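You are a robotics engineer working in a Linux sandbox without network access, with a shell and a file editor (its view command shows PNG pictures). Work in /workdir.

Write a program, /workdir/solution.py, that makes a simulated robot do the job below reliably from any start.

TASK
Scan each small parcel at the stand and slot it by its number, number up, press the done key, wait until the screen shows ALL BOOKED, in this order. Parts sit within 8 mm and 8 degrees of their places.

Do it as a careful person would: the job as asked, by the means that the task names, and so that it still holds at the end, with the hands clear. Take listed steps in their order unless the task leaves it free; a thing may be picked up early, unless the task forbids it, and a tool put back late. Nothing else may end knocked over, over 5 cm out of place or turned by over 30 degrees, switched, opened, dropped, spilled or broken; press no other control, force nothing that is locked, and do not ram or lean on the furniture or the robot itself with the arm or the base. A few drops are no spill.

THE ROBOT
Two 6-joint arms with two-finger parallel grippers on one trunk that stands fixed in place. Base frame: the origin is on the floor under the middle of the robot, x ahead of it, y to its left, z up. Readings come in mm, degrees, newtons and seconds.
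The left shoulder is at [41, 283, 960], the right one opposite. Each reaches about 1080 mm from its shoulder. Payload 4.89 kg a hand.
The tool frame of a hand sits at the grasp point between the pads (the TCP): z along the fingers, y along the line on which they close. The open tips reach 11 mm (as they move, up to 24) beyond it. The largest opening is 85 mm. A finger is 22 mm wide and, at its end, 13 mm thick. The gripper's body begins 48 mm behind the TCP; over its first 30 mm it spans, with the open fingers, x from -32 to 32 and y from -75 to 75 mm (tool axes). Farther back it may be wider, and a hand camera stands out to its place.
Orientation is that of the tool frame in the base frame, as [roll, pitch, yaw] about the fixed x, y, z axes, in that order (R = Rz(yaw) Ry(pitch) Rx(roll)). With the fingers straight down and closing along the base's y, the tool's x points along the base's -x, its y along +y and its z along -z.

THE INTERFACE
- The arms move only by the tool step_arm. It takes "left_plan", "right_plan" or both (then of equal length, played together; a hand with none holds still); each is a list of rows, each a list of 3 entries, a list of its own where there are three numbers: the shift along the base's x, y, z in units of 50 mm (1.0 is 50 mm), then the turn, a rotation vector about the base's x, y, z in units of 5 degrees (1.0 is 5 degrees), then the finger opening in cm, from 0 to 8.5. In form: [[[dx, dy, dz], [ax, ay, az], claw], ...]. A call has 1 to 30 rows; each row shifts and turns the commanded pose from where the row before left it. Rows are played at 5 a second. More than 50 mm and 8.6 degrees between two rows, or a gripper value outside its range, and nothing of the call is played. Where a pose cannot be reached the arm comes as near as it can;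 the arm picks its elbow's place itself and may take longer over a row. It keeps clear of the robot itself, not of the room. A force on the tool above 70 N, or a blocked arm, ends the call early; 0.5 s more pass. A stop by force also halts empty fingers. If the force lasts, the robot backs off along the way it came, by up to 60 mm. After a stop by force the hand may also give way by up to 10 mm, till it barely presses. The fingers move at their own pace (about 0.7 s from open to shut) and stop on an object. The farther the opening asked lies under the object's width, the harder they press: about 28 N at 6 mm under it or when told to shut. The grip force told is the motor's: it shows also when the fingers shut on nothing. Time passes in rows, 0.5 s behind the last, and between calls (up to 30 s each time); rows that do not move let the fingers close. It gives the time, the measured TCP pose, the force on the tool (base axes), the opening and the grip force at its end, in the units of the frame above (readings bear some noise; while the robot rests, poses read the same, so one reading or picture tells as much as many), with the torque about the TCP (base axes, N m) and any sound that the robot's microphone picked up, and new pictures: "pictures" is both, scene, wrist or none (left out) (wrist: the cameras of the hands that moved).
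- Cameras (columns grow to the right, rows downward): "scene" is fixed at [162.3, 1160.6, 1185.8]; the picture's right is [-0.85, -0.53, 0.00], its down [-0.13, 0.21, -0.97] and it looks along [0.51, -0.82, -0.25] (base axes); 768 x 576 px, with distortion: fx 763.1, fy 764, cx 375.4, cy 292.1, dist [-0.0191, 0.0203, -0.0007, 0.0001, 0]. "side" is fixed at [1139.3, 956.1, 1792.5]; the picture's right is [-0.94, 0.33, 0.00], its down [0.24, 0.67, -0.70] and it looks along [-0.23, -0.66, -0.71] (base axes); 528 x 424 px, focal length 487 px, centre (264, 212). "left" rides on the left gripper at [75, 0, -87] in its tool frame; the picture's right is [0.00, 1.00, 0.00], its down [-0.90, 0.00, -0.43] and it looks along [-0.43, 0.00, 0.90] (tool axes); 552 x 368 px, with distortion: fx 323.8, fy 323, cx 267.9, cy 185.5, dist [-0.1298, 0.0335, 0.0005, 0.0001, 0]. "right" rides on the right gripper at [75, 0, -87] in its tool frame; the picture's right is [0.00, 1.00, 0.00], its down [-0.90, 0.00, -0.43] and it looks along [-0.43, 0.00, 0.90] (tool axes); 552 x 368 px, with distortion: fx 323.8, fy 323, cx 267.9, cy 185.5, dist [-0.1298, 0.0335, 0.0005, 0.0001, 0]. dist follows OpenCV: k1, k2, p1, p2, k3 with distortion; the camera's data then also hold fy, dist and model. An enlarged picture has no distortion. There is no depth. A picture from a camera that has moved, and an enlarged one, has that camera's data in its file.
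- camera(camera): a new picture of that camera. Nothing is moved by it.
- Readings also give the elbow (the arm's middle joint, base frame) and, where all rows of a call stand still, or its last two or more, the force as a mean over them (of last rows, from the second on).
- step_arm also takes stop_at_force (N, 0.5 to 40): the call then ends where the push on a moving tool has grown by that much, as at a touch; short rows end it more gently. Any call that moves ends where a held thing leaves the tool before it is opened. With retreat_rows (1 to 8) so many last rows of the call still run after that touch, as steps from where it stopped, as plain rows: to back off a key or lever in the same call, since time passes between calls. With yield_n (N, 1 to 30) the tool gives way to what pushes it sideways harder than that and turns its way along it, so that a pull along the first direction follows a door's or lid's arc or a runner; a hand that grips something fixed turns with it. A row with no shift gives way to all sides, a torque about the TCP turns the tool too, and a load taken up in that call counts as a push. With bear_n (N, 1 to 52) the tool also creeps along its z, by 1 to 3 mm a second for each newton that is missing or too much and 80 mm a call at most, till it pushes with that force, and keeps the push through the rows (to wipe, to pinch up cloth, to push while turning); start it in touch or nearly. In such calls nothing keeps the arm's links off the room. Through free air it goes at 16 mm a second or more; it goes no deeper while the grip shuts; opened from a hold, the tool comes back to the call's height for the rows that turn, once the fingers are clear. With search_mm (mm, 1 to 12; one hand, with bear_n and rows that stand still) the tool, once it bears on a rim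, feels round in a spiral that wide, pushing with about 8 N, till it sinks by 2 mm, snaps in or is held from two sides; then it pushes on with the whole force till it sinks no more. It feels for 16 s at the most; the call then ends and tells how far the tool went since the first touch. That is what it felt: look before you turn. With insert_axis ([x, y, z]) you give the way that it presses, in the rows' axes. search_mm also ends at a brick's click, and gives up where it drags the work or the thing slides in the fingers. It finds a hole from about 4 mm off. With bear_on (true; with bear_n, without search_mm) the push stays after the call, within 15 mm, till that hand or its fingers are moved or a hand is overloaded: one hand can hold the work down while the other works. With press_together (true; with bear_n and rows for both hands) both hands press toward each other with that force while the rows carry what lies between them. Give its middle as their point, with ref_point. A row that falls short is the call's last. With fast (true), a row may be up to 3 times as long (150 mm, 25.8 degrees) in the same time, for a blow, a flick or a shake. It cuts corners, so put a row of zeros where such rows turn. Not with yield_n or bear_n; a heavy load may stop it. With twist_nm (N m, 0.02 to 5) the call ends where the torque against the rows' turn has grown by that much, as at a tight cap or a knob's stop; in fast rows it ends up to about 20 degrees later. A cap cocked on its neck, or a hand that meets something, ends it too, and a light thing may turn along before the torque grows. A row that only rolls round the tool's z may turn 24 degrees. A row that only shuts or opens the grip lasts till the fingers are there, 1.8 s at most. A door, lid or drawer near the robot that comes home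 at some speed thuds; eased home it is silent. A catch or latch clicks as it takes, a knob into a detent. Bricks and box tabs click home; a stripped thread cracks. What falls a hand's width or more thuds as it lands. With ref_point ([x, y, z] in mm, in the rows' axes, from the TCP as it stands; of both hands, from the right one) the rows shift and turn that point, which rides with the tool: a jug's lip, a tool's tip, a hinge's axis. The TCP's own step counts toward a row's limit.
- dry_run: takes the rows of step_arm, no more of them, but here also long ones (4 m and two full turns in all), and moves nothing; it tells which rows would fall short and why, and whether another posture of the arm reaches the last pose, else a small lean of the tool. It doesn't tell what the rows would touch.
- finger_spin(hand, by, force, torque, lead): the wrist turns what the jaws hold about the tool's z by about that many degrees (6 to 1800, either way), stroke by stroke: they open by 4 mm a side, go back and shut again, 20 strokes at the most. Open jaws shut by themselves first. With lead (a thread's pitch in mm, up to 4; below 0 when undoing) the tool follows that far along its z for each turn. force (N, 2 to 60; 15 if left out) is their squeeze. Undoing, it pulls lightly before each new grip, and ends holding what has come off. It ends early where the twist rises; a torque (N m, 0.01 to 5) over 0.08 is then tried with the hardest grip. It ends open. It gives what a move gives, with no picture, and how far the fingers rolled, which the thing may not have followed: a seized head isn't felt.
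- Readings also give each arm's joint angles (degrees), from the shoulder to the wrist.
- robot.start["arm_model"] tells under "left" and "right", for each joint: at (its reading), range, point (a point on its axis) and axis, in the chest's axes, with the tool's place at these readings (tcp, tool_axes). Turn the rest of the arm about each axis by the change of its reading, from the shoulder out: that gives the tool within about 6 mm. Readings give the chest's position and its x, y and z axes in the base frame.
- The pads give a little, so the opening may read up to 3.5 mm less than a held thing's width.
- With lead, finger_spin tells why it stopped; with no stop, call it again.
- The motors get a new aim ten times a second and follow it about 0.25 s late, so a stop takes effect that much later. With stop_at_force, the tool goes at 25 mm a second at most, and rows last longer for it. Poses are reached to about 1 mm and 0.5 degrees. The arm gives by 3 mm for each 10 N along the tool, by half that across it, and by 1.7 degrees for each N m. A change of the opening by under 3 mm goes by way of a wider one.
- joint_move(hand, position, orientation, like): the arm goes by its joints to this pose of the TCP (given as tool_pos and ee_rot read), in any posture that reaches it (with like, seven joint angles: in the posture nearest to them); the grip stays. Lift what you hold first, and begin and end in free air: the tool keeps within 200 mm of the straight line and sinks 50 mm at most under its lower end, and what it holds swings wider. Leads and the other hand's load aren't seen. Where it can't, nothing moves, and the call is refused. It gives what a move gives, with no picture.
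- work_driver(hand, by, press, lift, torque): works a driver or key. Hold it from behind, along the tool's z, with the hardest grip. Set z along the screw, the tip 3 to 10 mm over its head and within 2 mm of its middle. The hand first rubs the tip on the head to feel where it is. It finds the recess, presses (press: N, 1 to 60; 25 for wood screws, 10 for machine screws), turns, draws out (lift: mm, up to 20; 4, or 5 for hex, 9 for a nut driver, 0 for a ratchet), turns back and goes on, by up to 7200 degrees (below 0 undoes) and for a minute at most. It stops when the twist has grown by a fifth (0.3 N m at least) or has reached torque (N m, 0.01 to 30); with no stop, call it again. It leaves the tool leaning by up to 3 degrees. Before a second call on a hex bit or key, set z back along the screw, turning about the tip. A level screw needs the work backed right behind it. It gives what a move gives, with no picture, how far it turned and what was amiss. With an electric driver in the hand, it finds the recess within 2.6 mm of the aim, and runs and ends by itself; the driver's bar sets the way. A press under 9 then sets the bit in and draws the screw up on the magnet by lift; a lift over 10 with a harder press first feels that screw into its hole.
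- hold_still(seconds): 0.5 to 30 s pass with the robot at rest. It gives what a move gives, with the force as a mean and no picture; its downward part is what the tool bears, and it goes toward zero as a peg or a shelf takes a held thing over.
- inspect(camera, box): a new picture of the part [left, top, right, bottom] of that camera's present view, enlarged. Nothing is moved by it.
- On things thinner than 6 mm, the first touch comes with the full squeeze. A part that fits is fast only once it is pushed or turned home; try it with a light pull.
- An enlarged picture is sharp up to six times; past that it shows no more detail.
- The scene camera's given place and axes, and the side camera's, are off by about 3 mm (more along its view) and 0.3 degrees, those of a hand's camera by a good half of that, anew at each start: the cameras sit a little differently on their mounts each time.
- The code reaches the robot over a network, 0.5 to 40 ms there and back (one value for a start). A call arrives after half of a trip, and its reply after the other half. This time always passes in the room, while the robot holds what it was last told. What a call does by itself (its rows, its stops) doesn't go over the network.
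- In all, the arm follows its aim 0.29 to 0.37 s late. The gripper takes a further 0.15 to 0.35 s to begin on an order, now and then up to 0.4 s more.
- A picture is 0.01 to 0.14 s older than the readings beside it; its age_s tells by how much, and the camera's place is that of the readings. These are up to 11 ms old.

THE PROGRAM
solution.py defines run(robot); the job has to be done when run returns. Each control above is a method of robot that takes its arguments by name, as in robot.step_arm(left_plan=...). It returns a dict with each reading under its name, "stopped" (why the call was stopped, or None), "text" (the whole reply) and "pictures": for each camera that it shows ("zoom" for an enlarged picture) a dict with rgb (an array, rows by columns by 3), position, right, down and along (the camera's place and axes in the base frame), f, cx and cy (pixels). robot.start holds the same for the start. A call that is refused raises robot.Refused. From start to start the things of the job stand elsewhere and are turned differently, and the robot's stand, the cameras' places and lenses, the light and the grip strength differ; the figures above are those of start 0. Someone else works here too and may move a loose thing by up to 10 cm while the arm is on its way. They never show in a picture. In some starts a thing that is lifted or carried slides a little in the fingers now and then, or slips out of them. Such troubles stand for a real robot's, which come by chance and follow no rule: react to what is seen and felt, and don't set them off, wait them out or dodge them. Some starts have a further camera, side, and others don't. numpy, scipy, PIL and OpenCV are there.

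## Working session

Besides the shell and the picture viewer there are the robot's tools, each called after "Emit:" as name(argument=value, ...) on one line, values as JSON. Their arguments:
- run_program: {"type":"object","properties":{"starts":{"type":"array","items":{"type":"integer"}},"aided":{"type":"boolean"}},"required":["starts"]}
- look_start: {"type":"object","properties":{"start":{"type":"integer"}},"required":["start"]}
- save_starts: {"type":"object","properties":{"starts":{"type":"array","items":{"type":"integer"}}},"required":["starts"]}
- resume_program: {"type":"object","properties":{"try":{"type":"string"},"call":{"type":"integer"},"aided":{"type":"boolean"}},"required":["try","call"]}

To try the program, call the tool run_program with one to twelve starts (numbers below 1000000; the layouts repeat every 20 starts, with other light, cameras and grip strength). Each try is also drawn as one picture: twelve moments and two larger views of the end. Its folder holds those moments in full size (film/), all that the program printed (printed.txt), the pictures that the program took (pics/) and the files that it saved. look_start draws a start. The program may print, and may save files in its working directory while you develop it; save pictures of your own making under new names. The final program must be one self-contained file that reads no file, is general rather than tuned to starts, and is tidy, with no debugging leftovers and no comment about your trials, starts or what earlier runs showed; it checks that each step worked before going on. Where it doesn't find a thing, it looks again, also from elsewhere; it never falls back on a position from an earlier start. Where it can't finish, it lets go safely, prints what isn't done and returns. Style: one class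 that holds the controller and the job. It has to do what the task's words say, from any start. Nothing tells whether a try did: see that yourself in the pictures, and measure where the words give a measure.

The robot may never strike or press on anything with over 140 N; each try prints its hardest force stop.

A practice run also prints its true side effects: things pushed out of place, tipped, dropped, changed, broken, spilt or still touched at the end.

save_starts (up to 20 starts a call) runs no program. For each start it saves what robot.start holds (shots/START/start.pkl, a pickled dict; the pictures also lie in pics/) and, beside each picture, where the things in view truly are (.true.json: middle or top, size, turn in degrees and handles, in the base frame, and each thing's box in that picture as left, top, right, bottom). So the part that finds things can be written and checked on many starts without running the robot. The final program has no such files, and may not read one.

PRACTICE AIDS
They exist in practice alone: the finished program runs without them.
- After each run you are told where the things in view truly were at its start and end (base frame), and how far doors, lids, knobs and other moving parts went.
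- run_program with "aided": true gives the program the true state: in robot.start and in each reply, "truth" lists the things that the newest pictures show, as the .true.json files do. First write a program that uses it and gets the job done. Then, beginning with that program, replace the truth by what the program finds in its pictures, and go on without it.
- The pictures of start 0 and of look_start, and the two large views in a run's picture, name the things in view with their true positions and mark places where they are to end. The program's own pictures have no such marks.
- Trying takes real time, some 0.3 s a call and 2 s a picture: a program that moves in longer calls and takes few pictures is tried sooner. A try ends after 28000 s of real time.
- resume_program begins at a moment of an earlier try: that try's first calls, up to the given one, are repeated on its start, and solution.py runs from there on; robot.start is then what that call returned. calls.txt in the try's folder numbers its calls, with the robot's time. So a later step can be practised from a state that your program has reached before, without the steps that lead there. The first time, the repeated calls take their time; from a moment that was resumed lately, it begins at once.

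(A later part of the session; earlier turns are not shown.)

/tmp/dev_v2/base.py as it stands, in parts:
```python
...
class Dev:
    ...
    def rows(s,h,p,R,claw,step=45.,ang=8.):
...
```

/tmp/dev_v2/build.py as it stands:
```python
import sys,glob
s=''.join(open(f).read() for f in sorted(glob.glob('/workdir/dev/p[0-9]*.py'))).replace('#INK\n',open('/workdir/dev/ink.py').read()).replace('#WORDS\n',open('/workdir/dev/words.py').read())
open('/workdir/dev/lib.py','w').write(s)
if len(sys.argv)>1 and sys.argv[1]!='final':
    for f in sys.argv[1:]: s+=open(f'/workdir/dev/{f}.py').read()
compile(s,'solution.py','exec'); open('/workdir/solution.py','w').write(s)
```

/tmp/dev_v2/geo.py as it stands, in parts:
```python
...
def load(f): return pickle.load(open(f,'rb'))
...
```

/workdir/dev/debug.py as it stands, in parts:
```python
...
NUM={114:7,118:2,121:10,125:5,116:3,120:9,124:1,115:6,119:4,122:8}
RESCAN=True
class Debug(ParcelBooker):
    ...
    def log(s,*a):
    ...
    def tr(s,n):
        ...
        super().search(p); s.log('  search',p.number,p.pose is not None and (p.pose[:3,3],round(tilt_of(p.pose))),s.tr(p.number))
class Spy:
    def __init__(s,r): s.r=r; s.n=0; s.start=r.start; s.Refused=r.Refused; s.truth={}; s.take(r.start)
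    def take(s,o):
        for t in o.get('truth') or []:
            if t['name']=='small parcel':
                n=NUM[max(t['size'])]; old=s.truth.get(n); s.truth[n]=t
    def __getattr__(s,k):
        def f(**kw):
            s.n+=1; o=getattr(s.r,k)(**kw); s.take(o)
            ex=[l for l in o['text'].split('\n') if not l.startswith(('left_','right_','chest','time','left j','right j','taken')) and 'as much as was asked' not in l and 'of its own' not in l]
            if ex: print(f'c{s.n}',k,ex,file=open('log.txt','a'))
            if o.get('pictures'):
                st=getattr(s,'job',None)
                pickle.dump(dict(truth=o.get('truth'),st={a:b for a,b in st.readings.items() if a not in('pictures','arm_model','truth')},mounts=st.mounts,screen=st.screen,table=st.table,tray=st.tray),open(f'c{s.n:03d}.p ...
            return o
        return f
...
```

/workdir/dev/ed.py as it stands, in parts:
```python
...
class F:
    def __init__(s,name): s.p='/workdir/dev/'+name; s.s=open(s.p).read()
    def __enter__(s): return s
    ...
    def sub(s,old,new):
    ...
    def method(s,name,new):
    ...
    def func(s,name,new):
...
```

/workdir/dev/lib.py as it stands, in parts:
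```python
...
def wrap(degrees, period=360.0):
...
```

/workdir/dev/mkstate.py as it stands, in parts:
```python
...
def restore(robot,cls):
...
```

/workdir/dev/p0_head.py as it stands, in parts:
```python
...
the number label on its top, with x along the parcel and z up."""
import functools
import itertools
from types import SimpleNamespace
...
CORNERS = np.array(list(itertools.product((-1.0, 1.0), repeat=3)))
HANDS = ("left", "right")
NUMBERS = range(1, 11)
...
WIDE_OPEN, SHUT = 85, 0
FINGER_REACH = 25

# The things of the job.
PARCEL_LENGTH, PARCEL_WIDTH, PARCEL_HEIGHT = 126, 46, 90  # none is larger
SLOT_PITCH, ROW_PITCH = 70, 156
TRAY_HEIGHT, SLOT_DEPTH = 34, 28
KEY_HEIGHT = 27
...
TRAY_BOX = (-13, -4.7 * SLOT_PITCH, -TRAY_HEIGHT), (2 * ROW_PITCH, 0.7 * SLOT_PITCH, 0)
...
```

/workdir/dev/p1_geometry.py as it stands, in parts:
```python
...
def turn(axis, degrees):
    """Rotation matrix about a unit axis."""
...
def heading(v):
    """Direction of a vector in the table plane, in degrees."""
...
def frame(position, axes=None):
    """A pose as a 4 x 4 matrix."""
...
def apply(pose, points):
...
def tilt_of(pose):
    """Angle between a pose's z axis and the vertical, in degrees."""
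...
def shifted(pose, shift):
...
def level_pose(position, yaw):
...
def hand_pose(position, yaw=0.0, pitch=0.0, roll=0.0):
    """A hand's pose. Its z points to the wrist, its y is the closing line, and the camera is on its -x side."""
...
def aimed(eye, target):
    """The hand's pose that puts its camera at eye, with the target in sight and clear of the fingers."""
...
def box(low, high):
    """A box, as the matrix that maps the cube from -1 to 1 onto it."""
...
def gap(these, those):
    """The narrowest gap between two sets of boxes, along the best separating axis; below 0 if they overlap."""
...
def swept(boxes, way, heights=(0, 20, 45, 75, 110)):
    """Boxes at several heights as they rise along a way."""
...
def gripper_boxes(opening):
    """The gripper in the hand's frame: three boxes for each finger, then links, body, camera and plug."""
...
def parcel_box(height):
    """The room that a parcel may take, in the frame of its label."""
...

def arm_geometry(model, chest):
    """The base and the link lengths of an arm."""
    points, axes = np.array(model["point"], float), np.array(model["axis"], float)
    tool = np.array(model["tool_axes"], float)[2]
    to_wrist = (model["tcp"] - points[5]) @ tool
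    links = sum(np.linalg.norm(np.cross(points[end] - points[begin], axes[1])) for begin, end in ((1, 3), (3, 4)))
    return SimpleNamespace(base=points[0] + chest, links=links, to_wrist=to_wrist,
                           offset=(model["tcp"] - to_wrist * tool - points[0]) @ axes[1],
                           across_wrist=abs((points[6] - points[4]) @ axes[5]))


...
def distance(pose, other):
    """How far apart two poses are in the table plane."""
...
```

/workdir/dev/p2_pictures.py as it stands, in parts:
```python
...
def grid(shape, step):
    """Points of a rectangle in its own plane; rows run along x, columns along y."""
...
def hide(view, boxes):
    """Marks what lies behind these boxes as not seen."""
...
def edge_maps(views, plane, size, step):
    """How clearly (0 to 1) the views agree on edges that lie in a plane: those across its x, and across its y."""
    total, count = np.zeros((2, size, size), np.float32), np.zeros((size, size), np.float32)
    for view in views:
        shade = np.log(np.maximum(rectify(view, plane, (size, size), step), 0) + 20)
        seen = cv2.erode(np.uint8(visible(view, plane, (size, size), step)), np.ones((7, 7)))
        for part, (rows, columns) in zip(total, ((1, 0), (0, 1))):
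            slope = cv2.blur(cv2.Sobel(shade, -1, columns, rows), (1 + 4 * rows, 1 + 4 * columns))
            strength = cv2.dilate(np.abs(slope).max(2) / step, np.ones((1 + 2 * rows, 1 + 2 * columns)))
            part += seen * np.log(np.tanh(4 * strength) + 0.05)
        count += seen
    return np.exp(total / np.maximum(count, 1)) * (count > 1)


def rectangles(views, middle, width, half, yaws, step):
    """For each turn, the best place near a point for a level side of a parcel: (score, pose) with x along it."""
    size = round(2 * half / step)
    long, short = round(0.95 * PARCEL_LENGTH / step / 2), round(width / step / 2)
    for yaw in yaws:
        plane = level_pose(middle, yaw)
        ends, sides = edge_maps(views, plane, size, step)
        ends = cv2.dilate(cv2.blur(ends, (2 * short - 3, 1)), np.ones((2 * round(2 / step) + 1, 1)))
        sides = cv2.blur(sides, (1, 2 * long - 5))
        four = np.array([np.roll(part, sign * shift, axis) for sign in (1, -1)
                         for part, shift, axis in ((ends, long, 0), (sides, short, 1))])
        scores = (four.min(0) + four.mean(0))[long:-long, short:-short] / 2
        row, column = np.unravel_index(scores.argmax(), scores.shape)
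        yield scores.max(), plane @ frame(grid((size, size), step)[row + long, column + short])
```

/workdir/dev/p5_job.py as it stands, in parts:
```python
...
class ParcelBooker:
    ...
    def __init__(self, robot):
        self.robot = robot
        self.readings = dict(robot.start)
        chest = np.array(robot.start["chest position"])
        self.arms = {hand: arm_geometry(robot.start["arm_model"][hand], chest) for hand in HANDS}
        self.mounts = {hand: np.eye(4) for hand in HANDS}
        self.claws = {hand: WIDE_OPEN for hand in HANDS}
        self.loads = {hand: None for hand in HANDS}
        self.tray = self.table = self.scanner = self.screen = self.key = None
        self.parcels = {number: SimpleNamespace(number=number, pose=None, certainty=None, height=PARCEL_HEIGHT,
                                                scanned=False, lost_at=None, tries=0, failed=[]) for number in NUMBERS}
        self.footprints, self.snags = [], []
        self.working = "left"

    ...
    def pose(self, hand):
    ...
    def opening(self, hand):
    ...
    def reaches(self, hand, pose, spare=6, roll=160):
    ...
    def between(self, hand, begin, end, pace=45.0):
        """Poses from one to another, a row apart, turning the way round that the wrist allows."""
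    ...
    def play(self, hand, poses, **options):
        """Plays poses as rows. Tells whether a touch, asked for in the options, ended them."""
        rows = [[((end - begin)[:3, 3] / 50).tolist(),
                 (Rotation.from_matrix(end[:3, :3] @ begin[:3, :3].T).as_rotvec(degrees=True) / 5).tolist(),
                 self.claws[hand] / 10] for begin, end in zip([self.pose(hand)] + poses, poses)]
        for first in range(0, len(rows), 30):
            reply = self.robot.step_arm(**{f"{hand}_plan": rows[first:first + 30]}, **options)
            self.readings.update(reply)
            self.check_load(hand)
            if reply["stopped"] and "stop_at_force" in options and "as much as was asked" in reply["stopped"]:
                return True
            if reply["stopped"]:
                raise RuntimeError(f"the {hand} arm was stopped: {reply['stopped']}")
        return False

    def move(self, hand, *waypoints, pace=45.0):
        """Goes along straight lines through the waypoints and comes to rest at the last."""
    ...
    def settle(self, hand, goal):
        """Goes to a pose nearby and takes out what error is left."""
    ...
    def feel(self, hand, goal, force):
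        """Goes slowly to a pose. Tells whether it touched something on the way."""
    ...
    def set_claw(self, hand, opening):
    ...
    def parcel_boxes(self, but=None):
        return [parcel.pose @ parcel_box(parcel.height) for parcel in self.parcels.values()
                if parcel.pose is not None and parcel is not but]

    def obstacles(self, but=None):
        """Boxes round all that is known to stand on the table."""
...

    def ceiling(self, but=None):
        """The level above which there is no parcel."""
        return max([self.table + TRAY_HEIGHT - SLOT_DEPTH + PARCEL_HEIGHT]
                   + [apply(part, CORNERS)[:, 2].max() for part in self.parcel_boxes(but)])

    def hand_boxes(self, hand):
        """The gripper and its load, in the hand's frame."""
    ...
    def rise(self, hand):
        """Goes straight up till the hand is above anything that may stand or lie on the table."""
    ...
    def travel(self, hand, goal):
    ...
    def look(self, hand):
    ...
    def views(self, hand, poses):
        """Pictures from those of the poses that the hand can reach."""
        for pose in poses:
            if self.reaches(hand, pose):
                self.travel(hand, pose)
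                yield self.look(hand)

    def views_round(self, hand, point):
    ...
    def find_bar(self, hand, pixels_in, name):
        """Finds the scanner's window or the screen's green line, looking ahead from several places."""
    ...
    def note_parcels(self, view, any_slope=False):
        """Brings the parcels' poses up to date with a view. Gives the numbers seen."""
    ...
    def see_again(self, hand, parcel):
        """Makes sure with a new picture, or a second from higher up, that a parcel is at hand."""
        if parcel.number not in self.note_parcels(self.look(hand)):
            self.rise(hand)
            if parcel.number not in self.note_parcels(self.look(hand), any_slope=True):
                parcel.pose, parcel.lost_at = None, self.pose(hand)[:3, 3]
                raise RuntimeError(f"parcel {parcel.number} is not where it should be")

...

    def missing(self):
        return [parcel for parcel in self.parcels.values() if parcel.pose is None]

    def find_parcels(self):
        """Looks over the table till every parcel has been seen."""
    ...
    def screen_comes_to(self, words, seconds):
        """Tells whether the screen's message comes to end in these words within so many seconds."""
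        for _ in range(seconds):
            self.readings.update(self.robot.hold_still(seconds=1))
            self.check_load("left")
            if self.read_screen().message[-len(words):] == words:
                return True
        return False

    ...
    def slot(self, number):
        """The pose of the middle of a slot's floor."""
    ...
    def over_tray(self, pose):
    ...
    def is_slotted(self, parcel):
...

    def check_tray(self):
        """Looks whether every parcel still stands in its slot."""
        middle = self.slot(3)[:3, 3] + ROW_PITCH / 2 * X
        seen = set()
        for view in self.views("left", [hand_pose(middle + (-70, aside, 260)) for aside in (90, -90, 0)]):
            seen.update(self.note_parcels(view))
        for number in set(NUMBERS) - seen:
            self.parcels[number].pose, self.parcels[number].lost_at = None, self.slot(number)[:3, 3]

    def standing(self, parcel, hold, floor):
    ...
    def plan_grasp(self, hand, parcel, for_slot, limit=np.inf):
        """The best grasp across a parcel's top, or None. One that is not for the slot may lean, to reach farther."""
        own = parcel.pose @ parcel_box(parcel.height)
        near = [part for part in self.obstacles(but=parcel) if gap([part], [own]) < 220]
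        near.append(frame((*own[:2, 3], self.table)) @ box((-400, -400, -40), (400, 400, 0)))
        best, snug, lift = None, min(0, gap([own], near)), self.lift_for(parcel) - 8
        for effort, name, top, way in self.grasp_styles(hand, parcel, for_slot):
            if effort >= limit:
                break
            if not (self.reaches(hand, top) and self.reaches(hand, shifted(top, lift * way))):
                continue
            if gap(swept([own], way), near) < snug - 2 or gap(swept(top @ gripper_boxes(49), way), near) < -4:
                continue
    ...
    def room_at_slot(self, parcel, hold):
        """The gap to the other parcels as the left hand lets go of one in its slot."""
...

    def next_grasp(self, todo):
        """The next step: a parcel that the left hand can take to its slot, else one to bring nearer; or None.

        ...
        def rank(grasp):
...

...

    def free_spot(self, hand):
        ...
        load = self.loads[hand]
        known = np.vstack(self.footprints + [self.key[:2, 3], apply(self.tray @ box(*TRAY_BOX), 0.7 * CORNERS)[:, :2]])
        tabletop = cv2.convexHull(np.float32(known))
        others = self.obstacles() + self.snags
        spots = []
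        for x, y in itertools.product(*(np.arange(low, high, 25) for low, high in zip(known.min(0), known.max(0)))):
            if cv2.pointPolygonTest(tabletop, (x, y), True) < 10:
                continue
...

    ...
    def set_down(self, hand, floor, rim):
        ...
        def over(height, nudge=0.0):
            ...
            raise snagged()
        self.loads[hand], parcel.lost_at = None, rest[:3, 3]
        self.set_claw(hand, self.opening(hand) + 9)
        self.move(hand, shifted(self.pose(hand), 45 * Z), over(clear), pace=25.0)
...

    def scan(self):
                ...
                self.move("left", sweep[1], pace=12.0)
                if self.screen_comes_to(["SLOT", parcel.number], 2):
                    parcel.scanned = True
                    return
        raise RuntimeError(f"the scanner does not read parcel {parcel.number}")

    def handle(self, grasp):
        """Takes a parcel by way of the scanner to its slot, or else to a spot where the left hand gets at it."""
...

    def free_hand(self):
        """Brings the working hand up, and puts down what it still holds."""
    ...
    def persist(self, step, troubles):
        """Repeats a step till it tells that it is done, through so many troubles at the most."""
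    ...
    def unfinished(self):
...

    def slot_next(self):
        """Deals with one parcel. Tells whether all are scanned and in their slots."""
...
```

View /workdir/start0/pics/000_side.png

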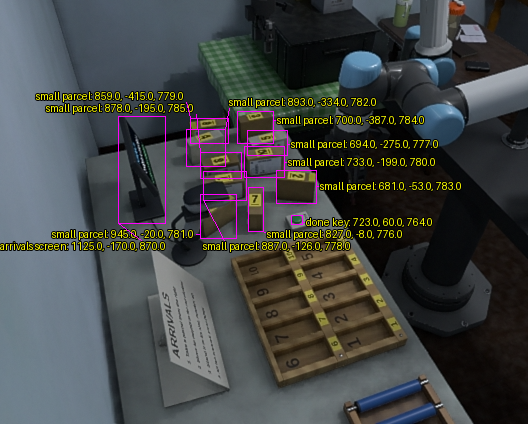

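```bash
cd /workdir/runs; for r in 009_* 010_* 011_*; do [ -f $r/log.txt ] && grep -h "TROUBLE\|SLIP" $r/log.txt | python3 -c "
import sys,re
for l in sys.stdin:
    if 'slipped' in l: print('$r',l.strip().replace('TROUBLE parcel ','').replace('slipped out of the ','')[:150])
"; done | head -70
```

```text
009_start3 [734s c503] 9 left hand ([872.0, 209.0, 787.0], 0.0, 0) [862.3 419.7 928.4]
009_start9 [130s c81] 10 left hand ([708.0, -115.0, 780.0], -171.0, 0) [ 709.2 -115.2  919.7]
010_start10 [211s c131] 5 left hand ([715.0, 288.0, 783.0], 180.0, 0) [702.6 286.8 854.3]
010_start10 [264s c163] 3 right hand ([724.0, -127.0, 784.0], -180.0, 0) [ 725.5 -126.5  851.6]
010_start11 [176s c103] 10 right hand ([670.0, -295.0, 780.0], 177.0, 0) [ 668.  -298.9  918.2]
010_start11 [231s c139] 3 left hand ([669.0, -171.0, 784.0], 180.0, 0) [ 668.3 -173.   925.7]
010_start11 [589s c365] 5 right hand ([692.0, -191.0, 777.0], 180.0, 0) [ 693.5 -172.1  913.3]
010_start11 [617s c383] 5 left hand ([691.0, -187.0, 777.0], 179.0, 0) [ 691.  -191.6  920.3]
010_start11 [652s c403] 5 left hand ([722.0, -145.0, 777.0], 147.0, 0) [ 758.  -116.3  938.1]
010_start11 [820s c509] 10 left hand ([725.0, -138.0, 780.0], 136.0, 0) [760.6 -96.9 940.5]
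010_start11 [851s c527] 10 left hand ([726.0, -137.0, 780.0], 137.0, 0) [ 724.2 -138.9  921.1]
010_start12 [240s c147] 3 left hand ([709.0, -144.0, 784.0], 22.0, 0) [ 738.4 -114.1  937.2]
010_start12 [413s c259] 5 left hand ([689.0, -167.0, 777.0], 179.0, 0) [ 687.3 -167.5  911.2]
010_start12 [493s c307] 4 right hand ([739.0, -298.0, 782.0], 143.0, 0) [ 697.6 -187.1  919.1]
010_start12 [517s c325] 4 right hand ([722.0, -254.0, 782.0], 155.0, 0) [ 689.2 -169.1  919.6]
010_start12 [770s c495] 8 left hand ([874.0, 229.0, 785.0], 1.0, 0) [872.8 228.2 914.8]
010_start15 [408s c263] 6 left hand ([722.0, -123.0, 785.0], 180.0, 0) [ 722.  -123.2  926.9]
010_start16 [219s c129] 3 left hand ([746.0, -116.0, 784.0], 9.0, 0) [777.8 -78.5 935.7]
010_start16 [474s c288] 8 left hand ([783.0, -73.0, 789.0], 132.0, 11) [821.8 -29.6 941.6]
010_start16 [557s c340] 6 right hand ([773.0, -158.0, 785.0], 179.0, 0) [ 735.6 -127.5  924.7]
010_start16 [729s c448] 4 left hand ([737.0, -126.0, 782.0], 180.0, 0) [ 737.3 -125.   927.8]
010_start19 [182s c111] 10 left hand ([773.0, 77.0, 780.0], 150.0, 71) [836.3 165.1 922.5]
010_start19 [364s c227] 5 left hand ([720.0, -87.0, 777.0], 178.0, 0) [721.9 -90.3 910.6]
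010_start19 [444s c274] 5 left hand ([721.0, -86.0, 777.0], 178.0, 0) [731.8 -86.  909.7]
010_start19 [629s c393] 4 right hand ([773.0, -186.0, 782.0], 0.0, 0) [ 722.5 -142.2  920.1]
010_start19 [896s c570] 8 right hand ([1087.0, -327.0, 762.0], -69.0, 90) [1007.5 -357.6  915.5]
011_start10 [250s c158] 9 left hand ([869.0, 149.0, 781.0], 140.0, 0) [861.2 147.4 917.9]
011_start19 [115s c66] 7 left hand ([872.0, 397.0, 810.0], 112.0, 0) [871.9 396.8 905.1]
011_start19 [137s c83] 7 left hand ([928.0, 419.0, 795.0], 111.0, 90) [872.6 398.6 909.3]
011_start19 [384s c212] 10 left hand ([801.0, 9.0, 780.0], 96.0, 0) [808.   41.6 940.9]
011_start19 [458s c261] 6 right hand ([864.0, -211.0, 785.0], 180.0, 0) [ 865.9 -210.2  930.2]
011_start19 [1032s c639] 6 left hand ([751.0, -143.0, 763.0], 179.0, 90) [782.2  63.6 962.7]
011_start19 [1290s c777] 8 right hand ([1022.0, -352.0, 779.0], -69.0, 0) [1005.9 -356.8  917.9]
011_start19 [1331s c796] 8 right hand ([988.0, -147.0, 762.0], -40.0, 90) [876.1 -95.3 912. ]
011_start9 [122s c76] 7 left hand ([873.0, 498.0, 810.0], 72.0, 0) [872.  498.2 907.3]
011_start9 [482s c302] 8 left hand ([748.0, -81.0, 779.0], 0.0, 0) [748.7 -80.4 918.6]
```

```bash
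cd /workdir/runs; ls; grep -h "SLIP" 010_start19/log.txt | head -2; cat ../shots/0/pics/000_side.true.json | python3 -c "
import json,sys
d=json.load(sys.stdin)
for t in d['things']:
    if t['name']!='small parcel': print(t)
print([k for k in d])"
```

```text
002_start13
003_start0
004_start0
005_start0
006_start0
006_start16
006_start4
006_start9
007_start0
008_start0
009_start1
009_start14
009_start18
009_start2
009_start3
009_start9
010_start10
010_start11
010_start12
010_start13
010_start15
010_start16
010_start19
010_start4
010_start5
010_start6
010_start7
010_start8
011_start10
011_start19
011_start8
011_start9
012_start19
013_start19
014_start19
015_start19
016_start19
017_start19
[182s c113] SLIP {'name': 'small parcel', 'centre': [773.0, 77.0, 780.0], 'size': [121.0, 45.0, 80.0], 'yaw': 150.0, 'tilt': 71, 'foot_top_z': [740.0, 821.0]}
[364s c229] SLIP {'name': 'small parcel', 'centre': [720.0, -87.0, 777.0], 'size': [125.0, 46.0, 74.0], 'yaw': 178.0, 'tilt': 0, 'foot_top_z': [740.0, 814.0]}
{'name': 'done key', 'centre': [723.0, 60.0, 764.0], 'moves': 'slides', 'axis': [0.0, 0.0, -1.0], 'now': -0.0, 'shut_open': [0.0, 3.0], 'box': [291, 215, 302, 224]}
{'name': 'arrivals screen', 'centre': [1125.0, -170.0, 870.0], 'size': [222.0, 90.0, 260.0], 'yaw': -90.0, 'tilt': 0, 'foot_top_z': [740.0, 1000.0], 'box': [118, 116, 165, 223]}
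['time_s', 'things']
```

```bash
cd /workdir/dev; rm -rf /tmp/dev_v3; cp -r /workdir/dev /tmp/dev_v3; sed -i 's/^RESCAN=True/RESCAN=False/' debug.py
cat > /tmp/e1.py <<'EOF'
import sys; sys.path.insert(0,'/workdir/dev')
from ed import F
with F('p0_head.py') as f:
    f.sub("FINGER_REACH = 25\n","FINGER_REACH, FINGER_WIDTH = 24, 22\n")
    f.sub("# none is larger\n","# none is larger\nUSUAL_WIDTH = 44\n")
with F('p2_pictures.py') as f:
    f.sub("np.tanh(4 * strength)","np.tanh(2 * strength)")
    f.func('rectangles','''
def lying_parcel(views, middle, width, half, yaws, step):
    """The best place near a point, and at its level, for the upper side of a lying parcel: its score and its pose."""
    size = round(2 * half / step)
    long, short = round(0.95 * PARCEL_LENGTH / step / 2), round(width / step / 2)
    best = (0.0, frame(middle))
    for yaw in yaws:
        plane = level_pose(middle, yaw)
        ends, sides = edge_maps(views, plane, size, step)
        ends = cv2.dilate(cv2.blur(ends, (2 * short - 3, 1)), np.ones((2 * round(2 / step) + 1, 1)))
        sides = cv2.blur(sides, (1, 2 * long - 5))
        four = np.array([np.roll(part, sign * shift, axis) for sign in (1, -1)
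                         for part, shift, axis in ((ends, long, 0), (sides, short, 1))])
        scores = (four.min(0) + four.mean(0))[long:-long, short:-short] / 2
        if scores.max() > best[0]:
            row, column = np.unravel_index(scores.argmax(), scores.shape)
            best = scores.max(), plane @ frame(grid((size, size), step)[row + long, column + short])
    return best
''')
with F('p1_geometry.py') as f:
    f.sub('''def arm_geometry(''','''def tipping_path(parcel, yaw, lean):
    """Poses of the shut hand that tip a parcel from its side onto its foot, leaning so far at the most.

    The fingertips press on the upper side, next to the foot, and turn with the parcel about the foot's lower edge.
    The last three poses push it past its balance, let it settle and leave it."""
    outward, up = parcel.pose[:3, 2], parcel.pose[:3, 1] * np.sign(parcel.pose[2, 1])
    edge = frame(parcel.pose[:3, 3] - parcel.height * outward - USUAL_WIDTH / 2 * up,
                 np.column_stack([outward, np.cross(up, outward), up]))
    raised = 90 - tilt_of(parcel.pose)
    poses = [edge @ hand_pose(0, 0, angle) @ hand_pose((20, 0, USUAL_WIDTH), 0, min(0, lean - raised - angle))
             @ hand_pose((-FINGER_WIDTH / 2, 0, FINGER_REACH), yaw) for angle in np.arange(0, 46 - raised, 2.5)]
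    level = level_pose(0, heading(outward))
    return poses + [shifted(poses[-1], apply(level, shift)) for shift in ((-12, 0, -14), (-38, 0, 0), (-50, 0, 50))]


def arm_geometry(''')
with F('p5_job.py') as f:
    f.sub('''                                                scanned=False, lost_at=None, tries=0, failed=[]) for number in NUMBERS}
''','''                                                scanned=False, lost_at=None, sought=False, tries=0, failed=[])
                        for number in NUMBERS}
''')
    f.sub('''            reply = self.robot.step_arm(**{f"{hand}_plan": rows[first:first + 30]}, **options)
            self.readings.update(reply)
            self.check_load(hand)
''','''            before = self.pose(hand)
            reply = self.robot.step_arm(**{f"{hand}_plan": rows[first:first + 30]}, **options)
            self.readings.update(reply)
            self.check_load(hand, before)
''')
    f.sub('self.check_load("left")','self.check_load("left", self.pose("left"))')
    f.method('check_load','''
    def check_load(self, hand, before):
        """Makes sure that the hand still has its load. A loss is felt late, so the parcel lies back along the way."""
        load = self.loads[hand]
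        if load and (self.opening(hand) < 0.7 * PARCEL_WIDTH or "left the tool" in (self.readings["stopped"] or "")):
            back = (before - self.pose(hand))[:3, 3]
            self.loads[hand] = None
            self.lose(load.parcel, self.pose(hand)[:3, 3] + back * 70 / max(140, np.linalg.norm(back)))
            raise RuntimeError(f"parcel {load.parcel.number} slipped out of the {hand} hand")
''')
    f.sub('''                if parcel.pose is not None and parcel is not but]''','''                if parcel.pose is not None and not (but and but.number == parcel.number)]''')
    f.sub('''    def ceiling(self, but=None):''','''    def surroundings(self, parcel):
        """The obstacles near a parcel, and the table under it."""
        own = parcel.pose @ parcel_box(parcel.height)
        table = frame((*own[:2, 3], self.table)) @ box((-400, -400, -40), (400, 400, 0))
        return [part for part in self.obstacles(but=parcel) if gap([part], [own]) < 250] + [table]

    def ceiling(self, but=None):''')
    f.sub('''        own = parcel.pose @ parcel_box(parcel.height)
        near = [part for part in self.obstacles(but=parcel) if gap([part], [own]) < 220]
        near.append(frame((*own[:2, 3], self.table)) @ box((-400, -400, -40), (400, 400, 0)))
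''','''        own, near = parcel.pose @ parcel_box(parcel.height), self.surroundings(parcel)
''')
    f.sub('''            if self.reaches(hand, pose):
                self.travel(hand, pose)
                yield self.look(hand)
''','''            if self.reaches(hand, pose) and gap(pose @ self.hand_boxes(hand), self.obstacles()) > 15:
                self.travel(hand, pose)
                yield self.look(hand)
''')
    f.sub('''                parcel.pose, parcel.lost_at = None, self.pose(hand)[:3, 3]
''','''                self.lose(parcel, self.pose(hand)[:3, 3])
''')
    f.sub('''    def missing(self):''','''    def lose(self, parcel, place):
        """Forgets a parcel's pose, so that it will be looked for round this place."""
        parcel.pose, parcel.lost_at, parcel.sought = None, np.r_[place[:2], self.table], False

    def missing(self):''')
    f.sub('''            self.parcels[number].pose, self.parcels[number].lost_at = None, self.slot(number)[:3, 3]
''','''            self.lose(self.parcels[number], self.slot(number)[:3, 3])
''')
    f.sub('''        self.loads[hand], parcel.lost_at = None, rest[:3, 3]
''','''        self.loads[hand] = None
        self.lose(parcel, rest[:3, 3])
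''')
    f.method('search','''
    def hands_by(self, place):
        """The hands, the one that is nearer to a place first."""
        return sorted(HANDS, key=lambda hand: np.linalg.norm(place - self.arms[hand].base))

    def fallen_body(self, views, parcel):
        """The pose of the upper side of a parcel that lies on the tray or the table, as the views show it; or None."""
        found = []
        for floor, known in ((self.tray[2, 3], [part for part in self.obstacles() if part[2, 3] > self.tray[2, 3]]),
                             (self.table, self.obstacles())):
            for view in views:
                hide(view, known)
            middle = np.r_[parcel.lost_at[:2], floor + USUAL_WIDTH]
            _, top = lying_parcel(views, middle, parcel.height, 300, range(0, 180, 4), 2)
            score, top = lying_parcel(views, top[:3, 3], parcel.height, 85, heading(top[:, 0]) + np.arange(-4, 5), 1)
            if score > 0.6 and self.over_tray(top) == (floor > self.table):
                found.append((score, top))
        return max(found, key=lambda body: body[0], default=(0, None))[1]

    def look_at_sides(self, parcel, top):
        """Finds the label of a lying parcel. If one of its long sides is bare and the other hidden, it is on that."""
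        hidden = []
        for side in (-90, 90):
            label = top @ frame(-USUAL_WIDTH / 2 * Z, turn(X, side)) @ frame(parcel.height / 2 * Z)
            place, spot = label[:3, 3], label @ box((-20, -8, 8), (20, 8, 12))
            sights = [turn(Z, yaw) @ label[:3, 2] * slope + Z for slope in (0.9, 0.6) for yaw in (0, 30, -30, 50, -50)]
            poses = [aimed(place + 180 * sight, place) for sight in sights
                     if gap(swept([spot], sight), self.obstacles()) > 0]
            views = (view for hand in self.hands_by(place) for view in self.views(hand, poses))
            seen = []
            for view in itertools.islice(views, 3):
                seen.append(view)
                if parcel.number in self.note_parcels(view, any_slope=True):
                    return
            hidden += [label] * (not seen)
        if len(hidden) == 1:
            parcel.pose, parcel.certainty = hidden[0], np.eye(3) / 25

    def search(self, parcel):
        """Looks for a lost parcel: for its label from above, then for its body in case it fell, then all round."""
        place = parcel.lost_at
        hand = self.hands_by(place)[0]
        above = [aimed(place + (-back, aside, 350), place) for back in (130, 240, 340) for aside in (0, 130, -130)]
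        views = []
        for view in itertools.islice(self.views(hand, above), 6):
            views.append(view)
            if parcel.number in self.note_parcels(view, any_slope=True):
                return
        top = self.fallen_body(views, parcel)
        if top is not None:
            self.look_at_sides(parcel, top)
        around = [hand_pose(place + turn(Z, yaw) @ (-back, 0, 185), yaw) for back in (130, 40, 220)
                  for yaw in (0, 50, 100, 150, -150, -100, -50)]
        for view in self.views(hand, around if parcel.pose is None else []):
            if parcel.number in self.note_parcels(view, any_slope=True):
                return
''')
    f.method('next_grasp','''
    def next_grasp(self, parcels):
        """A grasp on a parcel that the left hand can take to its slot, else on one to bring nearer; or None.

        The easy ones come first, beginning in front of the scanner."""
        def rank(grasp):
            return grasp.cost + 2 * grasp.parcel.tries + distance(grasp.pose, self.scanner @ frame(-130 * X)) / 100

        direct, relay = [("left", True)], [(hand, False) for hand in HANDS]
        for uses, limit in ((direct, 4), (relay, 4), (direct, 9), (relay, 9), (direct + relay, np.inf)):
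            grasps = [self.plan_grasp(hand, parcel, for_slot, limit) for parcel in parcels for hand, for_slot in uses]
            if any(grasps):
                return min(filter(None, grasps), key=rank)
        return None

    def plan_tip(self, parcel):
        """A hand and a path that stand up a parcel which lies on its side; or None."""
        if not 46 <= tilt_of(parcel.pose) < 115 or abs(parcel.pose[2, 0]) > 0.3:
            return None
        own, near = parcel.pose @ parcel_box(parcel.height), self.surroundings(parcel)
        foot = apply(own, -Z) - USUAL_WIDTH / 2 * parcel.pose[:3, 1] * np.sign(parcel.pose[2, 1])
        floor = self.tray[2, 3] if self.over_tray(frame(foot)) else self.table
        upright = level_pose((*foot[:2], floor), heading(parcel.pose[:, 2])) \\
            @ box((-PARCEL_WIDTH, -PARCEL_LENGTH / 2, 8), (0, PARCEL_LENGTH / 2, parcel.height))
        if foot[2] > floor + 8 or gap([upright], near) < 2:
            return None
        for lean, hand, yaw in itertools.product((45, 32, 20), self.hands_by(foot), (0, 180)):
            path = tipping_path(parcel, yaw, lean)
            boxes = [*swept(path[0] @ gripper_boxes(SHUT), Z), *(pose @ part for pose in path[-4:]
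                                                                 for part in gripper_boxes(SHUT))]
            if all(self.reaches(hand, pose, roll=168) for pose in path + [shifted(path[0], 90 * Z)]) \\
                    and gap(boxes, near) > 3:
                return SimpleNamespace(hand=hand, parcel=parcel, path=path)
        return None

    def plan_draw(self, parcel):
        """A hand and a path that draw a parcel to where it can be taken or stood up, or else nearer; or None.

        The fingertips press on its middle. A standing parcel is only drawn lengthwise, lest it fall over."""
        own, near = parcel.pose @ parcel_box(parcel.height), self.surroundings(parcel)
        top = max((apply(own, side * axis) for side in (1, -1) for axis in (X, Y, Z)), key=lambda face: face[2])
        home, standing = frame(np.r_[np.median(self.footprints, 0), 0]), tilt_of(parcel.pose) < 46
        snug, options = min(2, gap([own], near[:-1])) - 3, []
        for yaw, far in itertools.product(range(0, 360, 180 if standing else 30), (50, 100, 150)):
            way = turn(Z, heading(parcel.pose[:, 0]) + yaw) @ X
            moved = SimpleNamespace(**{**vars(parcel), "pose": shifted(parcel.pose, far * way)})
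            if gap(swept([own], way, range(10, far + 1, 20)), near[:-1]) < snug \\
                    or self.on_table(top + far * way) < min(10, self.on_table(top) + 10):
                continue
            for pitch, hand, swing in itertools.product((0, 15, 30, 42), self.hands_by(top), (0, 45, -45)):
                first = hand_pose(top, heading(top - self.arms[hand].base), pitch) @ hand_pose(0, swing) \\
                    @ frame((FINGER_WIDTH / 2 * (pitch > 0), 0, FINGER_REACH))
                last = shifted(first, far * way)
                path = self.between(hand, first, last, 8.0)
                boxes = [*swept(first @ gripper_boxes(SHUT), Z), *swept(last @ gripper_boxes(SHUT), Z),
                         *swept(first @ gripper_boxes(SHUT), way, range(0, far, 25))]
                if all(self.reaches(hand, shifted(pose, lift * Z)) for pose in (first, last) for lift in (-8, 90)) \\
                        and gap(boxes, near) > 5:
                    solved = self.next_grasp([moved]) if standing else self.plan_tip(moved)
                    cost = distance(moved.pose, home) + far / 2 + (0 if solved else 500)
                    options.append((cost, SimpleNamespace(hand=hand, parcel=parcel, path=[first] + path)))
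                    break
        return min(options, key=lambda option: option[0], default=(0, None))[1]

    def on_table(self, place):
        """How far a place lies within the part of the table where things have been seen to stand."""
        tray = apply(self.tray @ box(*TRAY_BOX), 0.7 * CORNERS)[:, :2]
        outline = cv2.convexHull(np.float32(np.vstack(self.footprints + [self.key[:2, 3], tray])))
        return cv2.pointPolygonTest(outline, (float(place[0]), float(place[1])), True)
''')
    f.sub('''        known = np.vstack(self.footprints + [self.key[:2, 3], apply(self.tray @ box(*TRAY_BOX), 0.7 * CORNERS)[:, :2]])
        tabletop = cv2.convexHull(np.float32(known))
''','''        known = np.array(self.footprints + [self.key[:2, 3]])
''')
    f.sub("if cv2.pointPolygonTest(tabletop, (x, y), True) < 10:","if self.on_table((x, y)) < 10:")
    f.sub('''    def free_hand(self):''','''    def set_on(self, plan):
        """Sets the shut fingertips on a parcel at the beginning of a path. Gives the path as it lies from there."""
        hand, parcel, first = plan.hand, plan.parcel, plan.path[0]
        parcel.tries += 1
        self.set_claw(hand, SHUT)
        above = shifted(first, (self.ceiling() + FINGER_REACH + 15 - first[2, 3]) * Z)
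        self.travel(hand, above)
        self.settle(hand, above)
        self.lose(parcel, plan.path[-1][:3, 3])
        if not self.feel(hand, shifted(first, -12 * Z), 2.5) or self.pose(hand)[2, 3] > first[2, 3] + 12:
            raise RuntimeError(f"the fingertips did not come down on parcel {parcel.number}")
        return [shifted(pose, (self.pose(hand) - first)[:3, 3]) for pose in plan.path]

    def stand_up(self, plan):
        """Tips a parcel from its side onto its foot."""
        hand, path = plan.hand, self.set_on(plan)
        self.play(hand, path[:1] * 4 + path[1:-3], bear_n=8, bear_on=True)
        drift = (self.pose(hand) - path[-4])[:3, 3]
        for goal in path[-3:]:
            self.feel(hand, shifted(goal, drift), 15)
        self.free_hand()

    def draw(self, plan):
        """Draws a parcel along under the fingertips."""
        hand, path = plan.hand, self.set_on(plan)
        self.play(hand, path[:1] * 4 + path[1:], bear_n=4)
        self.move(hand, shifted(self.pose(hand), 30 * Z), pace=10.0)
        self.free_hand()

    def free_hand(self):''')
    f.sub('''                if self.screen_comes_to(["SLOT", parcel.number], 2):
                    parcel.scanned = True
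                    return
''','''                if self.screen_comes_to(["SLOT", parcel.number], 2):
                    parcel.scanned = True
                    return
        self.free_hand()
        self.scanner = self.find_bar("left", red_window, "scanner")
''')
    f.method('slot_next','''
    def next_step(self, parcels):
        """The next thing to do with one of these parcels, as a method and its plan; or None.

        A fallen parcel is stood up as soon as there is room. Drawing one along is the last resort."""
        for parcel in parcels:
            if plan := self.plan_tip(parcel):
                return self.stand_up, plan
        astray = [parcel for parcel in parcels
                  if self.over_tray(parcel.pose) or parcel.pose[2, 3] > self.table + PARCEL_HEIGHT + 12]
        awaited = [parcel for parcel in parcels if self.room_at_slot(parcel, frame(10 * Z)) > 0]
        for group in (astray, awaited):
            if grasp := self.next_grasp(group):
                return self.handle, grasp
            for parcel in group:
                if plan := self.plan_draw(parcel):
                    return self.draw, plan
        return None

    def slot_next(self):
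        """Takes one step with one parcel. Tells whether nothing is left that can be done."""
        for parcel in self.missing():
            if not parcel.sought:
                if parcel.pose is None and parcel.lost_at is not None:
                    self.search(parcel)
                if parcel.pose is None:
                    self.find_parcels()
                parcel.sought = True
        if not self.unfinished():
            self.check_tray()
            return not self.unfinished()
        todo = [parcel for parcel in self.unfinished() if parcel.tries < 15]
        lost = [parcel for parcel in todo if parcel.pose is None]
        step = self.next_step([parcel for parcel in todo if parcel.pose is not None])
        if step:
            step[0](step[1])
        else:
            for parcel in lost:
                parcel.sought, parcel.tries = False, parcel.tries + 5
        return not (step or lost)
''')
    f.method('run','''
    def let_go(self):
        """Leaves the working hand empty and clear; a parcel that can't be put on a free spot is lowered where it is."""
        hand = self.working
        try:
            self.persist(self.free_hand, 2)
        except RuntimeError:
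            if self.loads[hand]:
                self.loads[hand] = None
                self.feel(hand, frame((*self.pose(hand)[:2, 3], self.table + 40), self.pose(hand)[:3, :3]), 4)
                self.set_claw(hand, min(WIDE_OPEN, self.opening(hand) + 9))
                self.rise(hand)

    def run(self):
        try:
            self.persist(self.survey, 3)
            self.persist(self.slot_next, 40)
            if self.unfinished():
                raise RuntimeError("no way is left to get at the remaining parcels")
            self.persist(self.press_key, 3)
            print("All ten parcels are scanned and slotted, and the screen shows ALL BOOKED.")
        except RuntimeError as trouble:
            print(f"Not finished: {trouble}. Parcels not scanned and slotted: "
                  f"{[parcel.number for parcel in self.unfinished()]}. The screen has not shown ALL BOOKED.")
            with contextlib.suppress(RuntimeError, self.robot.Refused):
                self.let_go()
''')
with F('p0_head.py') as f: f.sub("import functools\n","import contextlib\nimport functools\n")
EOF
python3 /tmp/e1.py; python3 --version; python3 build.py debug; grep -n "FINGER_REACH" p5_job.py; grep -n "stand_by" plansim.py
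```

```text
Python 3.13.15
525:                    @ frame((FINGER_WIDTH / 2 * (pitch > 0), 0, FINGER_REACH))
599:        return shifted(grasp.pose, (self.ceiling() + FINGER_REACH + 2 - grasp.pose[2, 3]) * grasp.way)
717:        above = shifted(first, (self.ceiling() + FINGER_REACH + 15 - first[2, 3]) * Z)
821:        near = shifted(self.key, (FINGER_REACH + 10) * Z)
50:        j.stand_by('right')
```

```bash
cd /workdir/dev; cat > /tmp/e2.py <<'EOF'
import sys; sys.path.insert(0,'/workdir/dev')
from ed import F
with F('p5_job.py') as f:
    f.sub("self.persist(self.free_hand, 2)","self.free_hand()")
    f.sub("self.lose(parcel, plan.path[-1][:3, 3])","self.lose(parcel, plan.path[-4][:3, 3])")
    f.sub('''        awaited = [parcel for parcel in parcels if self.room_at_slot(parcel, frame(10 * Z)) > 0]
''','''        awaited = [parcel for parcel in parcels if self.slot_is_free(parcel)]
''')
    f.sub('''    def check_tray(self):''','''    def slot_is_free(self, parcel):
        inside = shifted(self.slot(parcel.number), parcel.height * Z) @ parcel_box(parcel.height)
        return gap([inside], self.parcel_boxes(but=parcel)) > 0

    def check_tray(self):''')
    f.sub("FINGER_REACH + 2 - grasp.pose","FINGER_REACH + 3 - grasp.pose")
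    f.sub("(FINGER_REACH + 10) * Z","(FINGER_REACH + 11) * Z")
with F('debug.py') as f:
    f.sub('''class Spy:''','''    def fallen_body(s,v,p):
        t=time.process_time(); top=super().fallen_body(v,p); s.log('  body',len(v),top is not None and (top[:3,3],round(heading(top[:,0]))),s.tr(p.number),'%.0fs'%(time.process_time()-t)); return top
    def shot(s,n):
        s.robot.camera(camera='scene'); return s.tr(n)
    def stand_up(s,g):
        p=g.parcel; s.log('TIP',p.number,g.hand,'label',p.pose[:3,3],'n %.0f tilt %.0f'%(heading(p.pose[:,2]),tilt_of(p.pose)),'lean %.0f'%tilt_of(g.path[-4]),s.tr(p.number))
        try: super().stand_up(g)
        finally: s.log('  tipped',s.shot(p.number))
    def draw(s,g):
        p=g.parcel; s.log('DRAW',p.number,g.hand,(g.path[-1]-g.path[0])[:3,3],'lean %.0f'%tilt_of(g.path[0]),s.tr(p.number))
        try: super().draw(g)
        finally: s.log('  drawn',s.shot(p.number))
class Spy:''')
EOF
python3 /tmp/e2.py
cat > exp2.py <<'EOF'

def topple(j,hand,n,way):
    t=j.robot.truth[n]; a=turn(Z,t['yaw'])[:,0]; nn=np.cross(Z,a); nn*=np.sign(nn@way)
    c=np.r_[t['centre'][:2],t['foot_top_z'][1]+12]; H=hand_pose(c-50*nn,wrap(heading(nn),180))
    j.set_claw(hand,0); j.lose(j.parcels[n],c+40*nn); j.travel(hand,shifted(H,90*Z)); j.move(hand,H); j.move(hand,shifted(H,65*nn),pace=8.); j.move(hand,shifted(H,65*nn+90*Z)); j.free_hand(); j.robot.camera(camera='scene')
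def setup(robot):
    j=restore(robot,Debug)
    j.robot.camera(camera='scene')
    for n,t in j.robot.truth.items():
        p=j.parcels[n]; p.height=t['size'][2]; p.certainty=np.eye(3)*.01
        if t['tilt']<2:
            p.pose=level_pose(t['centre'][:2]+[t['foot_top_z'][1]],t['yaw']); p.scanned=j.is_slotted(p)
        else: j.lose(p,np.array(t['centre'])+(-50,-40,0))
    return j
def run(robot):
    j=setup(robot)
    try: j.persist(j.slot_next,10); j.persist(j.press_key,2)
    except Exception: j.log('CRASH',traceback.format_exc()[-700:])
    print(''.join(l for l in open('log.txt') if 'screen' not in l and 'hold ' not in l))
EOF
python3 build.py debug state exp2
```

```text
(no output)
```

Emit:
resume_program(try="runs/011_start19", call=861, aided=true)

```text
start 19: the program ran to its end; ended at 2243 s after 429 calls; force stops 0; side effects: arrival is still touched; picture: runs/018_start19/film.png
truly, at the start (base frame, mm): small parcel middle [715.0, -25.0, 776.0], turned -144.0 degrees; small parcel middle [782.0, -132.0, 783.0], turned 179.0 degrees; small parcel middle [710.0, -204.0, 780.0], turned 170.0 degrees; small parcel middle [717.0, -284.0, 777.0], turned -177.0 degrees; small parcel middle [723.0, -366.0, 784.0], turned -11.0 degrees; small parcel middle [920.0, -19.0, 781.0], turned -159.0 degrees; small parcel middle [955.0, -117.0, 778.0], turned 9.0 degrees; small parcel middle [866.0, -210.0, 785.0], turned 180.0 degrees; small parcel middle [885.0, -280.0, 782.0], turned 2.0 degrees; small parcel middle [1006.0, -356.0, 779.0], turned -71.0 degrees; done key middle [723.0, 60.0, 764.0], slid to -0.0 (shut 0.0, open 3.0); arrivals screen middle [1125.0, -170.0, 870.0], turned -90.0 degrees
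truly, at the end (base frame, mm): small parcel middle [934.0, 417.0, 795.0], turned 99.0 degrees; small parcel middle [716.0, 398.0, 789.0], turned 180.0 degrees; small parcel middle [869.0, 187.0, 786.0], turned 179.0 degrees; small parcel middle [714.0, 187.0, 783.0], turned -180.0 degrees; small parcel middle [718.0, 327.0, 790.0], turned 0.0 degrees; small parcel middle [873.0, 256.0, 787.0], turned 179.0 degrees; small parcel middle [717.0, 467.0, 784.0], turned -1.0 degrees; small parcel middle [872.0, 466.0, 893.0], turned 180.0 degrees; small parcel middle [798.0, -118.0, 761.0], turned -7.0 degrees; small parcel middle [1036.0, -342.0, 779.0], turned -65.0 degrees; done key middle [723.0, 60.0, 764.0], slid to -0.0 (shut 0.0, open 3.0); arrivals screen middle [1125.0, -170.0, 870.0], turned -90.0 degrees; track roller middle [735.0, 616.0, 766.0], turned -90.0 degrees; arrivals notice middle [1056.0, 291.0, 834.0], turned -96.0 degrees; thumb nut middle [938.0, 690.0, 749.0], turned -180.0 degrees; track roller middle [735.0, 672.0, 766.0], turned -90.0 degrees
truly, parts that move: done key slides from 0 (shut) to 3 (open) mm: -0 at the start, -0 to -0 on the way, -0 at the end
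, 467.0, 893.0], 180.0, 0) [872.9 466.7 923.7]
[1994s c258] HANDLE 6 left slot cost 0.0 room 10.5 open 66 tilt 0 way 0.0 [ -0.  -0. -14.] [848.4  63.8 815.1]
[1995s c260]   approach: update [-0.1  0.1  0.2] error [ 0.3  0.9 -0.7] room 10.5 open 66
[2014s c272]   touch [ 0.6 -0.4 27.7]
[2015s c273] TROUBLE parcel 6 met something on its way down ([872.0, 467.0, 893.0], -180.0, 0) [872.4 467.4 924.4]
[2041s c290] HANDLE 6 left slot cost 0.0 room 10.5 open 66 tilt 0 way 0.0 [  0.   0. -14.] [848.7  63.3 815.5]
[2042s c292]   approach: update [ 0.1 -0.2 -0.1] error [-0.2  1.1 -0.6] room 10.5 open 66
[2063s c306]   touch [ 0.3 -0.4 27.7]
[2064s c307] TROUBLE parcel 6 met something on its way down ([872.0, 467.0, 894.0], 180.0, 0) [871.8 466.4 924.9]
[2088s c322] HANDLE 6 left slot cost 0.0 room 10.5 open 66 tilt 0 way 0.0 [  0.   0. -14.] [847.5  63.6 815.2]
[2089s c324]   approach: update [-0.   0.1 -0.1] error [ 0.5  1.7 -1. ] room 10.5 open 66
[2106s c335]   touch [-0.1  1.2 27.9]
[2108s c336] TROUBLE parcel 6 met something on its way down ([872.0, 466.0, 893.0], -180.0, 1) [871.1 466.2 923.9]
[2129s c350] HANDLE 6 left slot cost 0.0 room 10.5 open 66 tilt 0 way 0.0 [ -0.   0. -14.] [847.7  64.1 815.1]
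[2131s c352]   approach: update [0.2 0.2 0.1] error [-0.1  1.3 -0.8] room 10.5 open 66
[2148s c363]   touch [ 0.3  0.3 27.8]
[2149s c364] TROUBLE parcel 6 met something on its way down ([872.0, 467.0, 893.0], -180.0, 0) [872.2 466.5 924.1]
[2172s c379] HANDLE 6 left slot cost 0.0 room 10.5 open 66 tilt 0 way 0.0 [ -0.   0. -14.] [848.3  64.6 815.1]
[2174s c381]   approach: update [-0.2  0.1  0.3] error [ 0.1  1.7 -0.6] room 10.5 open 66
[2194s c395]   touch [-0.3  1.  27.8]
[2196s c396] TROUBLE parcel 6 met something on its way down ([872.0, 467.0, 893.0], -180.0, 0) [872.4 466.6 924.2]
[2219s c411] HANDLE 6 left slot cost 0.0 room 10.5 open 66 tilt 0 way 0.0 [  0.   0. -14.] [848.2  64.5 815. ]
[2220s c413]   approach: update [ 0.2 -0.   0.5] error [-0.6  1.5 -0.6] room 10.5 open 66
[2242s c428]   touch [-0.3 -0.3 27.4]
[2243s c429] TROUBLE parcel 6 met something on its way down ([872.0, 466.0, 893.0], 180.0, 0) [872.  466.4 922.9]
[2243s c429] CRASH Traceback (most recent call last):
  File "solution.py", line 1752, in run
    try: j.persist(j.slot_next,10); j.persist(j.press_key,2)
         ~~~~~~~~~^^^^^^^^^^^^^^^^
  File "solution.py", line 1544, in persist
    raise RuntimeError("there were too many troubles")
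RuntimeError: there were too many troubles
```

```bash
cd /workdir/runs/018_start19; head -24 log.txt | cut -c1-200; ls pics | head -60 | tr '\n' ' '
```

```text
[1474s c8]   search 4 (array([ 796.3, -158.8,  757.3]), 90) ([798.0, -118.0, 761.0], -7.0, 90)
[1505s c21]   body 6 (array([923.2, 420.3, 818. ]), 101) ([926.0, 420.0, 795.0], 102.0, 90) 18s
[1538s c27]   search 7 (array([958.5, 427.2, 796. ]), 90) ([926.0, 420.0, 795.0], 102.0, 90)
[1538s c27] TIP 7 left label [958.5 427.2 796. ] n 11 tilt 90 lean 20 ([926.0, 420.0, 795.0], 102.0, 90)
[1547s c31]   touch [0.5 0.7 9.9]
[1562s c38]   tipped ([933.0, 417.0, 795.0], 99.0, 90)
[1586s c50]   body 6 (array([746.6, 668.6, 784. ]), 136) ([933.0, 417.0, 795.0], 99.0, 90) 20s
[1732s c98]   search 7 False ([933.0, 417.0, 795.0], 99.0, 90)
[1803s c132] HANDLE 6 left slot cost 0.0 room 10.5 open 66 tilt 0 way 0.0 [ -0.  -0. -14.] [742.8 -42.3 815.8]
[1807s c134]   approach: update [-0.   0.6 -0.5] error [-0.2  1.3 -0.7] room 10.5 open 66
[1817s c141]   hold True [-0.1  1.4  9.4] change [-0.   1.1 -3.9] [ 0.  -0.1  0.1]
[1824s c145]   screen ['SLOT', 6] 8
[1836s c151]   touch [-0.7  0.6 27.3]
[1837s c152] TROUBLE parcel 6 met something on its way down ([872.0, 466.0, 893.0], 180.0, 1) [872.5 466.3 928.1]
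[1861s c167] HANDLE 6 left slot cost 0.0 room 10.5 open 66 tilt 0 way 0.0 [  0.   0. -14.] [848.5  63.5 815.4]
[1862s c169]   approach: update [ 0.1  0.2 -0.1] error [-0.4  1.7 -0.8] room 10.5 open 66
[1873s c177]   hold True [-0.3  1.5 13.6] change [-0.   1.4 -0.2] [0.  0.1 0.1]
[1884s c184]   touch [-0.8 -0.7 28. ]
[1885s c185] TROUBLE parcel 6 met something on its way down ([873.0, 466.0, 893.0], 180.0, 0) [873.2 466.3 923.4]
[1905s c197] HANDLE 6 left slot cost 0.0 room 10.5 open 66 tilt 0 way 0.0 [  0.   0. -14.] [848.1  63.4 815.5]
[1906s c199]   approach: update [-0.2  0.3 -0. ] error [-0.1  1.7 -0.5] room 10.5 open 66
[1916s c206]   hold True [-1.1  1.3 12.8] change [ 0.2  2.  -0.9] [ 0.1  0.  -0.2]
[1928s c214]   touch [-0.9 -0.7 27.4]
[1929s c215] TROUBLE parcel 6 met something on its way down ([873.0, 467.0, 893.0], -180.0, 0) [873.9 467.2 924.1]
1000_left.json 1000_left.png 1002_left.json 1002_left.png 1004_left.json 1004_left.png 1006_left.json 1006_left.png 1008_left.json 1008_left.png 1011_left.json 1011_left.png 1013_left.json 1013_left.png 1015_left.json 1015_left.png 1017_left.json 1017_left.png 1019_left.json 1019_left.png 1021_left.json 1021_left.png 1023_left.json 1023_left.png 1025_left.json 1025_left.png 1029_right.json 1029_right.png 1031_right.json 1031_right.png 1033_right.json 1033_right.png 1035_right.json 1035_right.png 1038_left.json 1038_left.png 1040_left.json 1040_left.png 1042_left.json 1042_left.png 1044_left.json 1044_left.png 1047_right.json 1047_right.png 1049_right.json 1049_right.png 1051_right.json 1051_right.png 1053_right.json 1053_right.png 1056_left.json 1056_left.png 1058_left.json 1058_left.png 1060_left.json 1060_left.png 1062_left.json 1062_left.png 1069_left.json 1069_left.png 
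```

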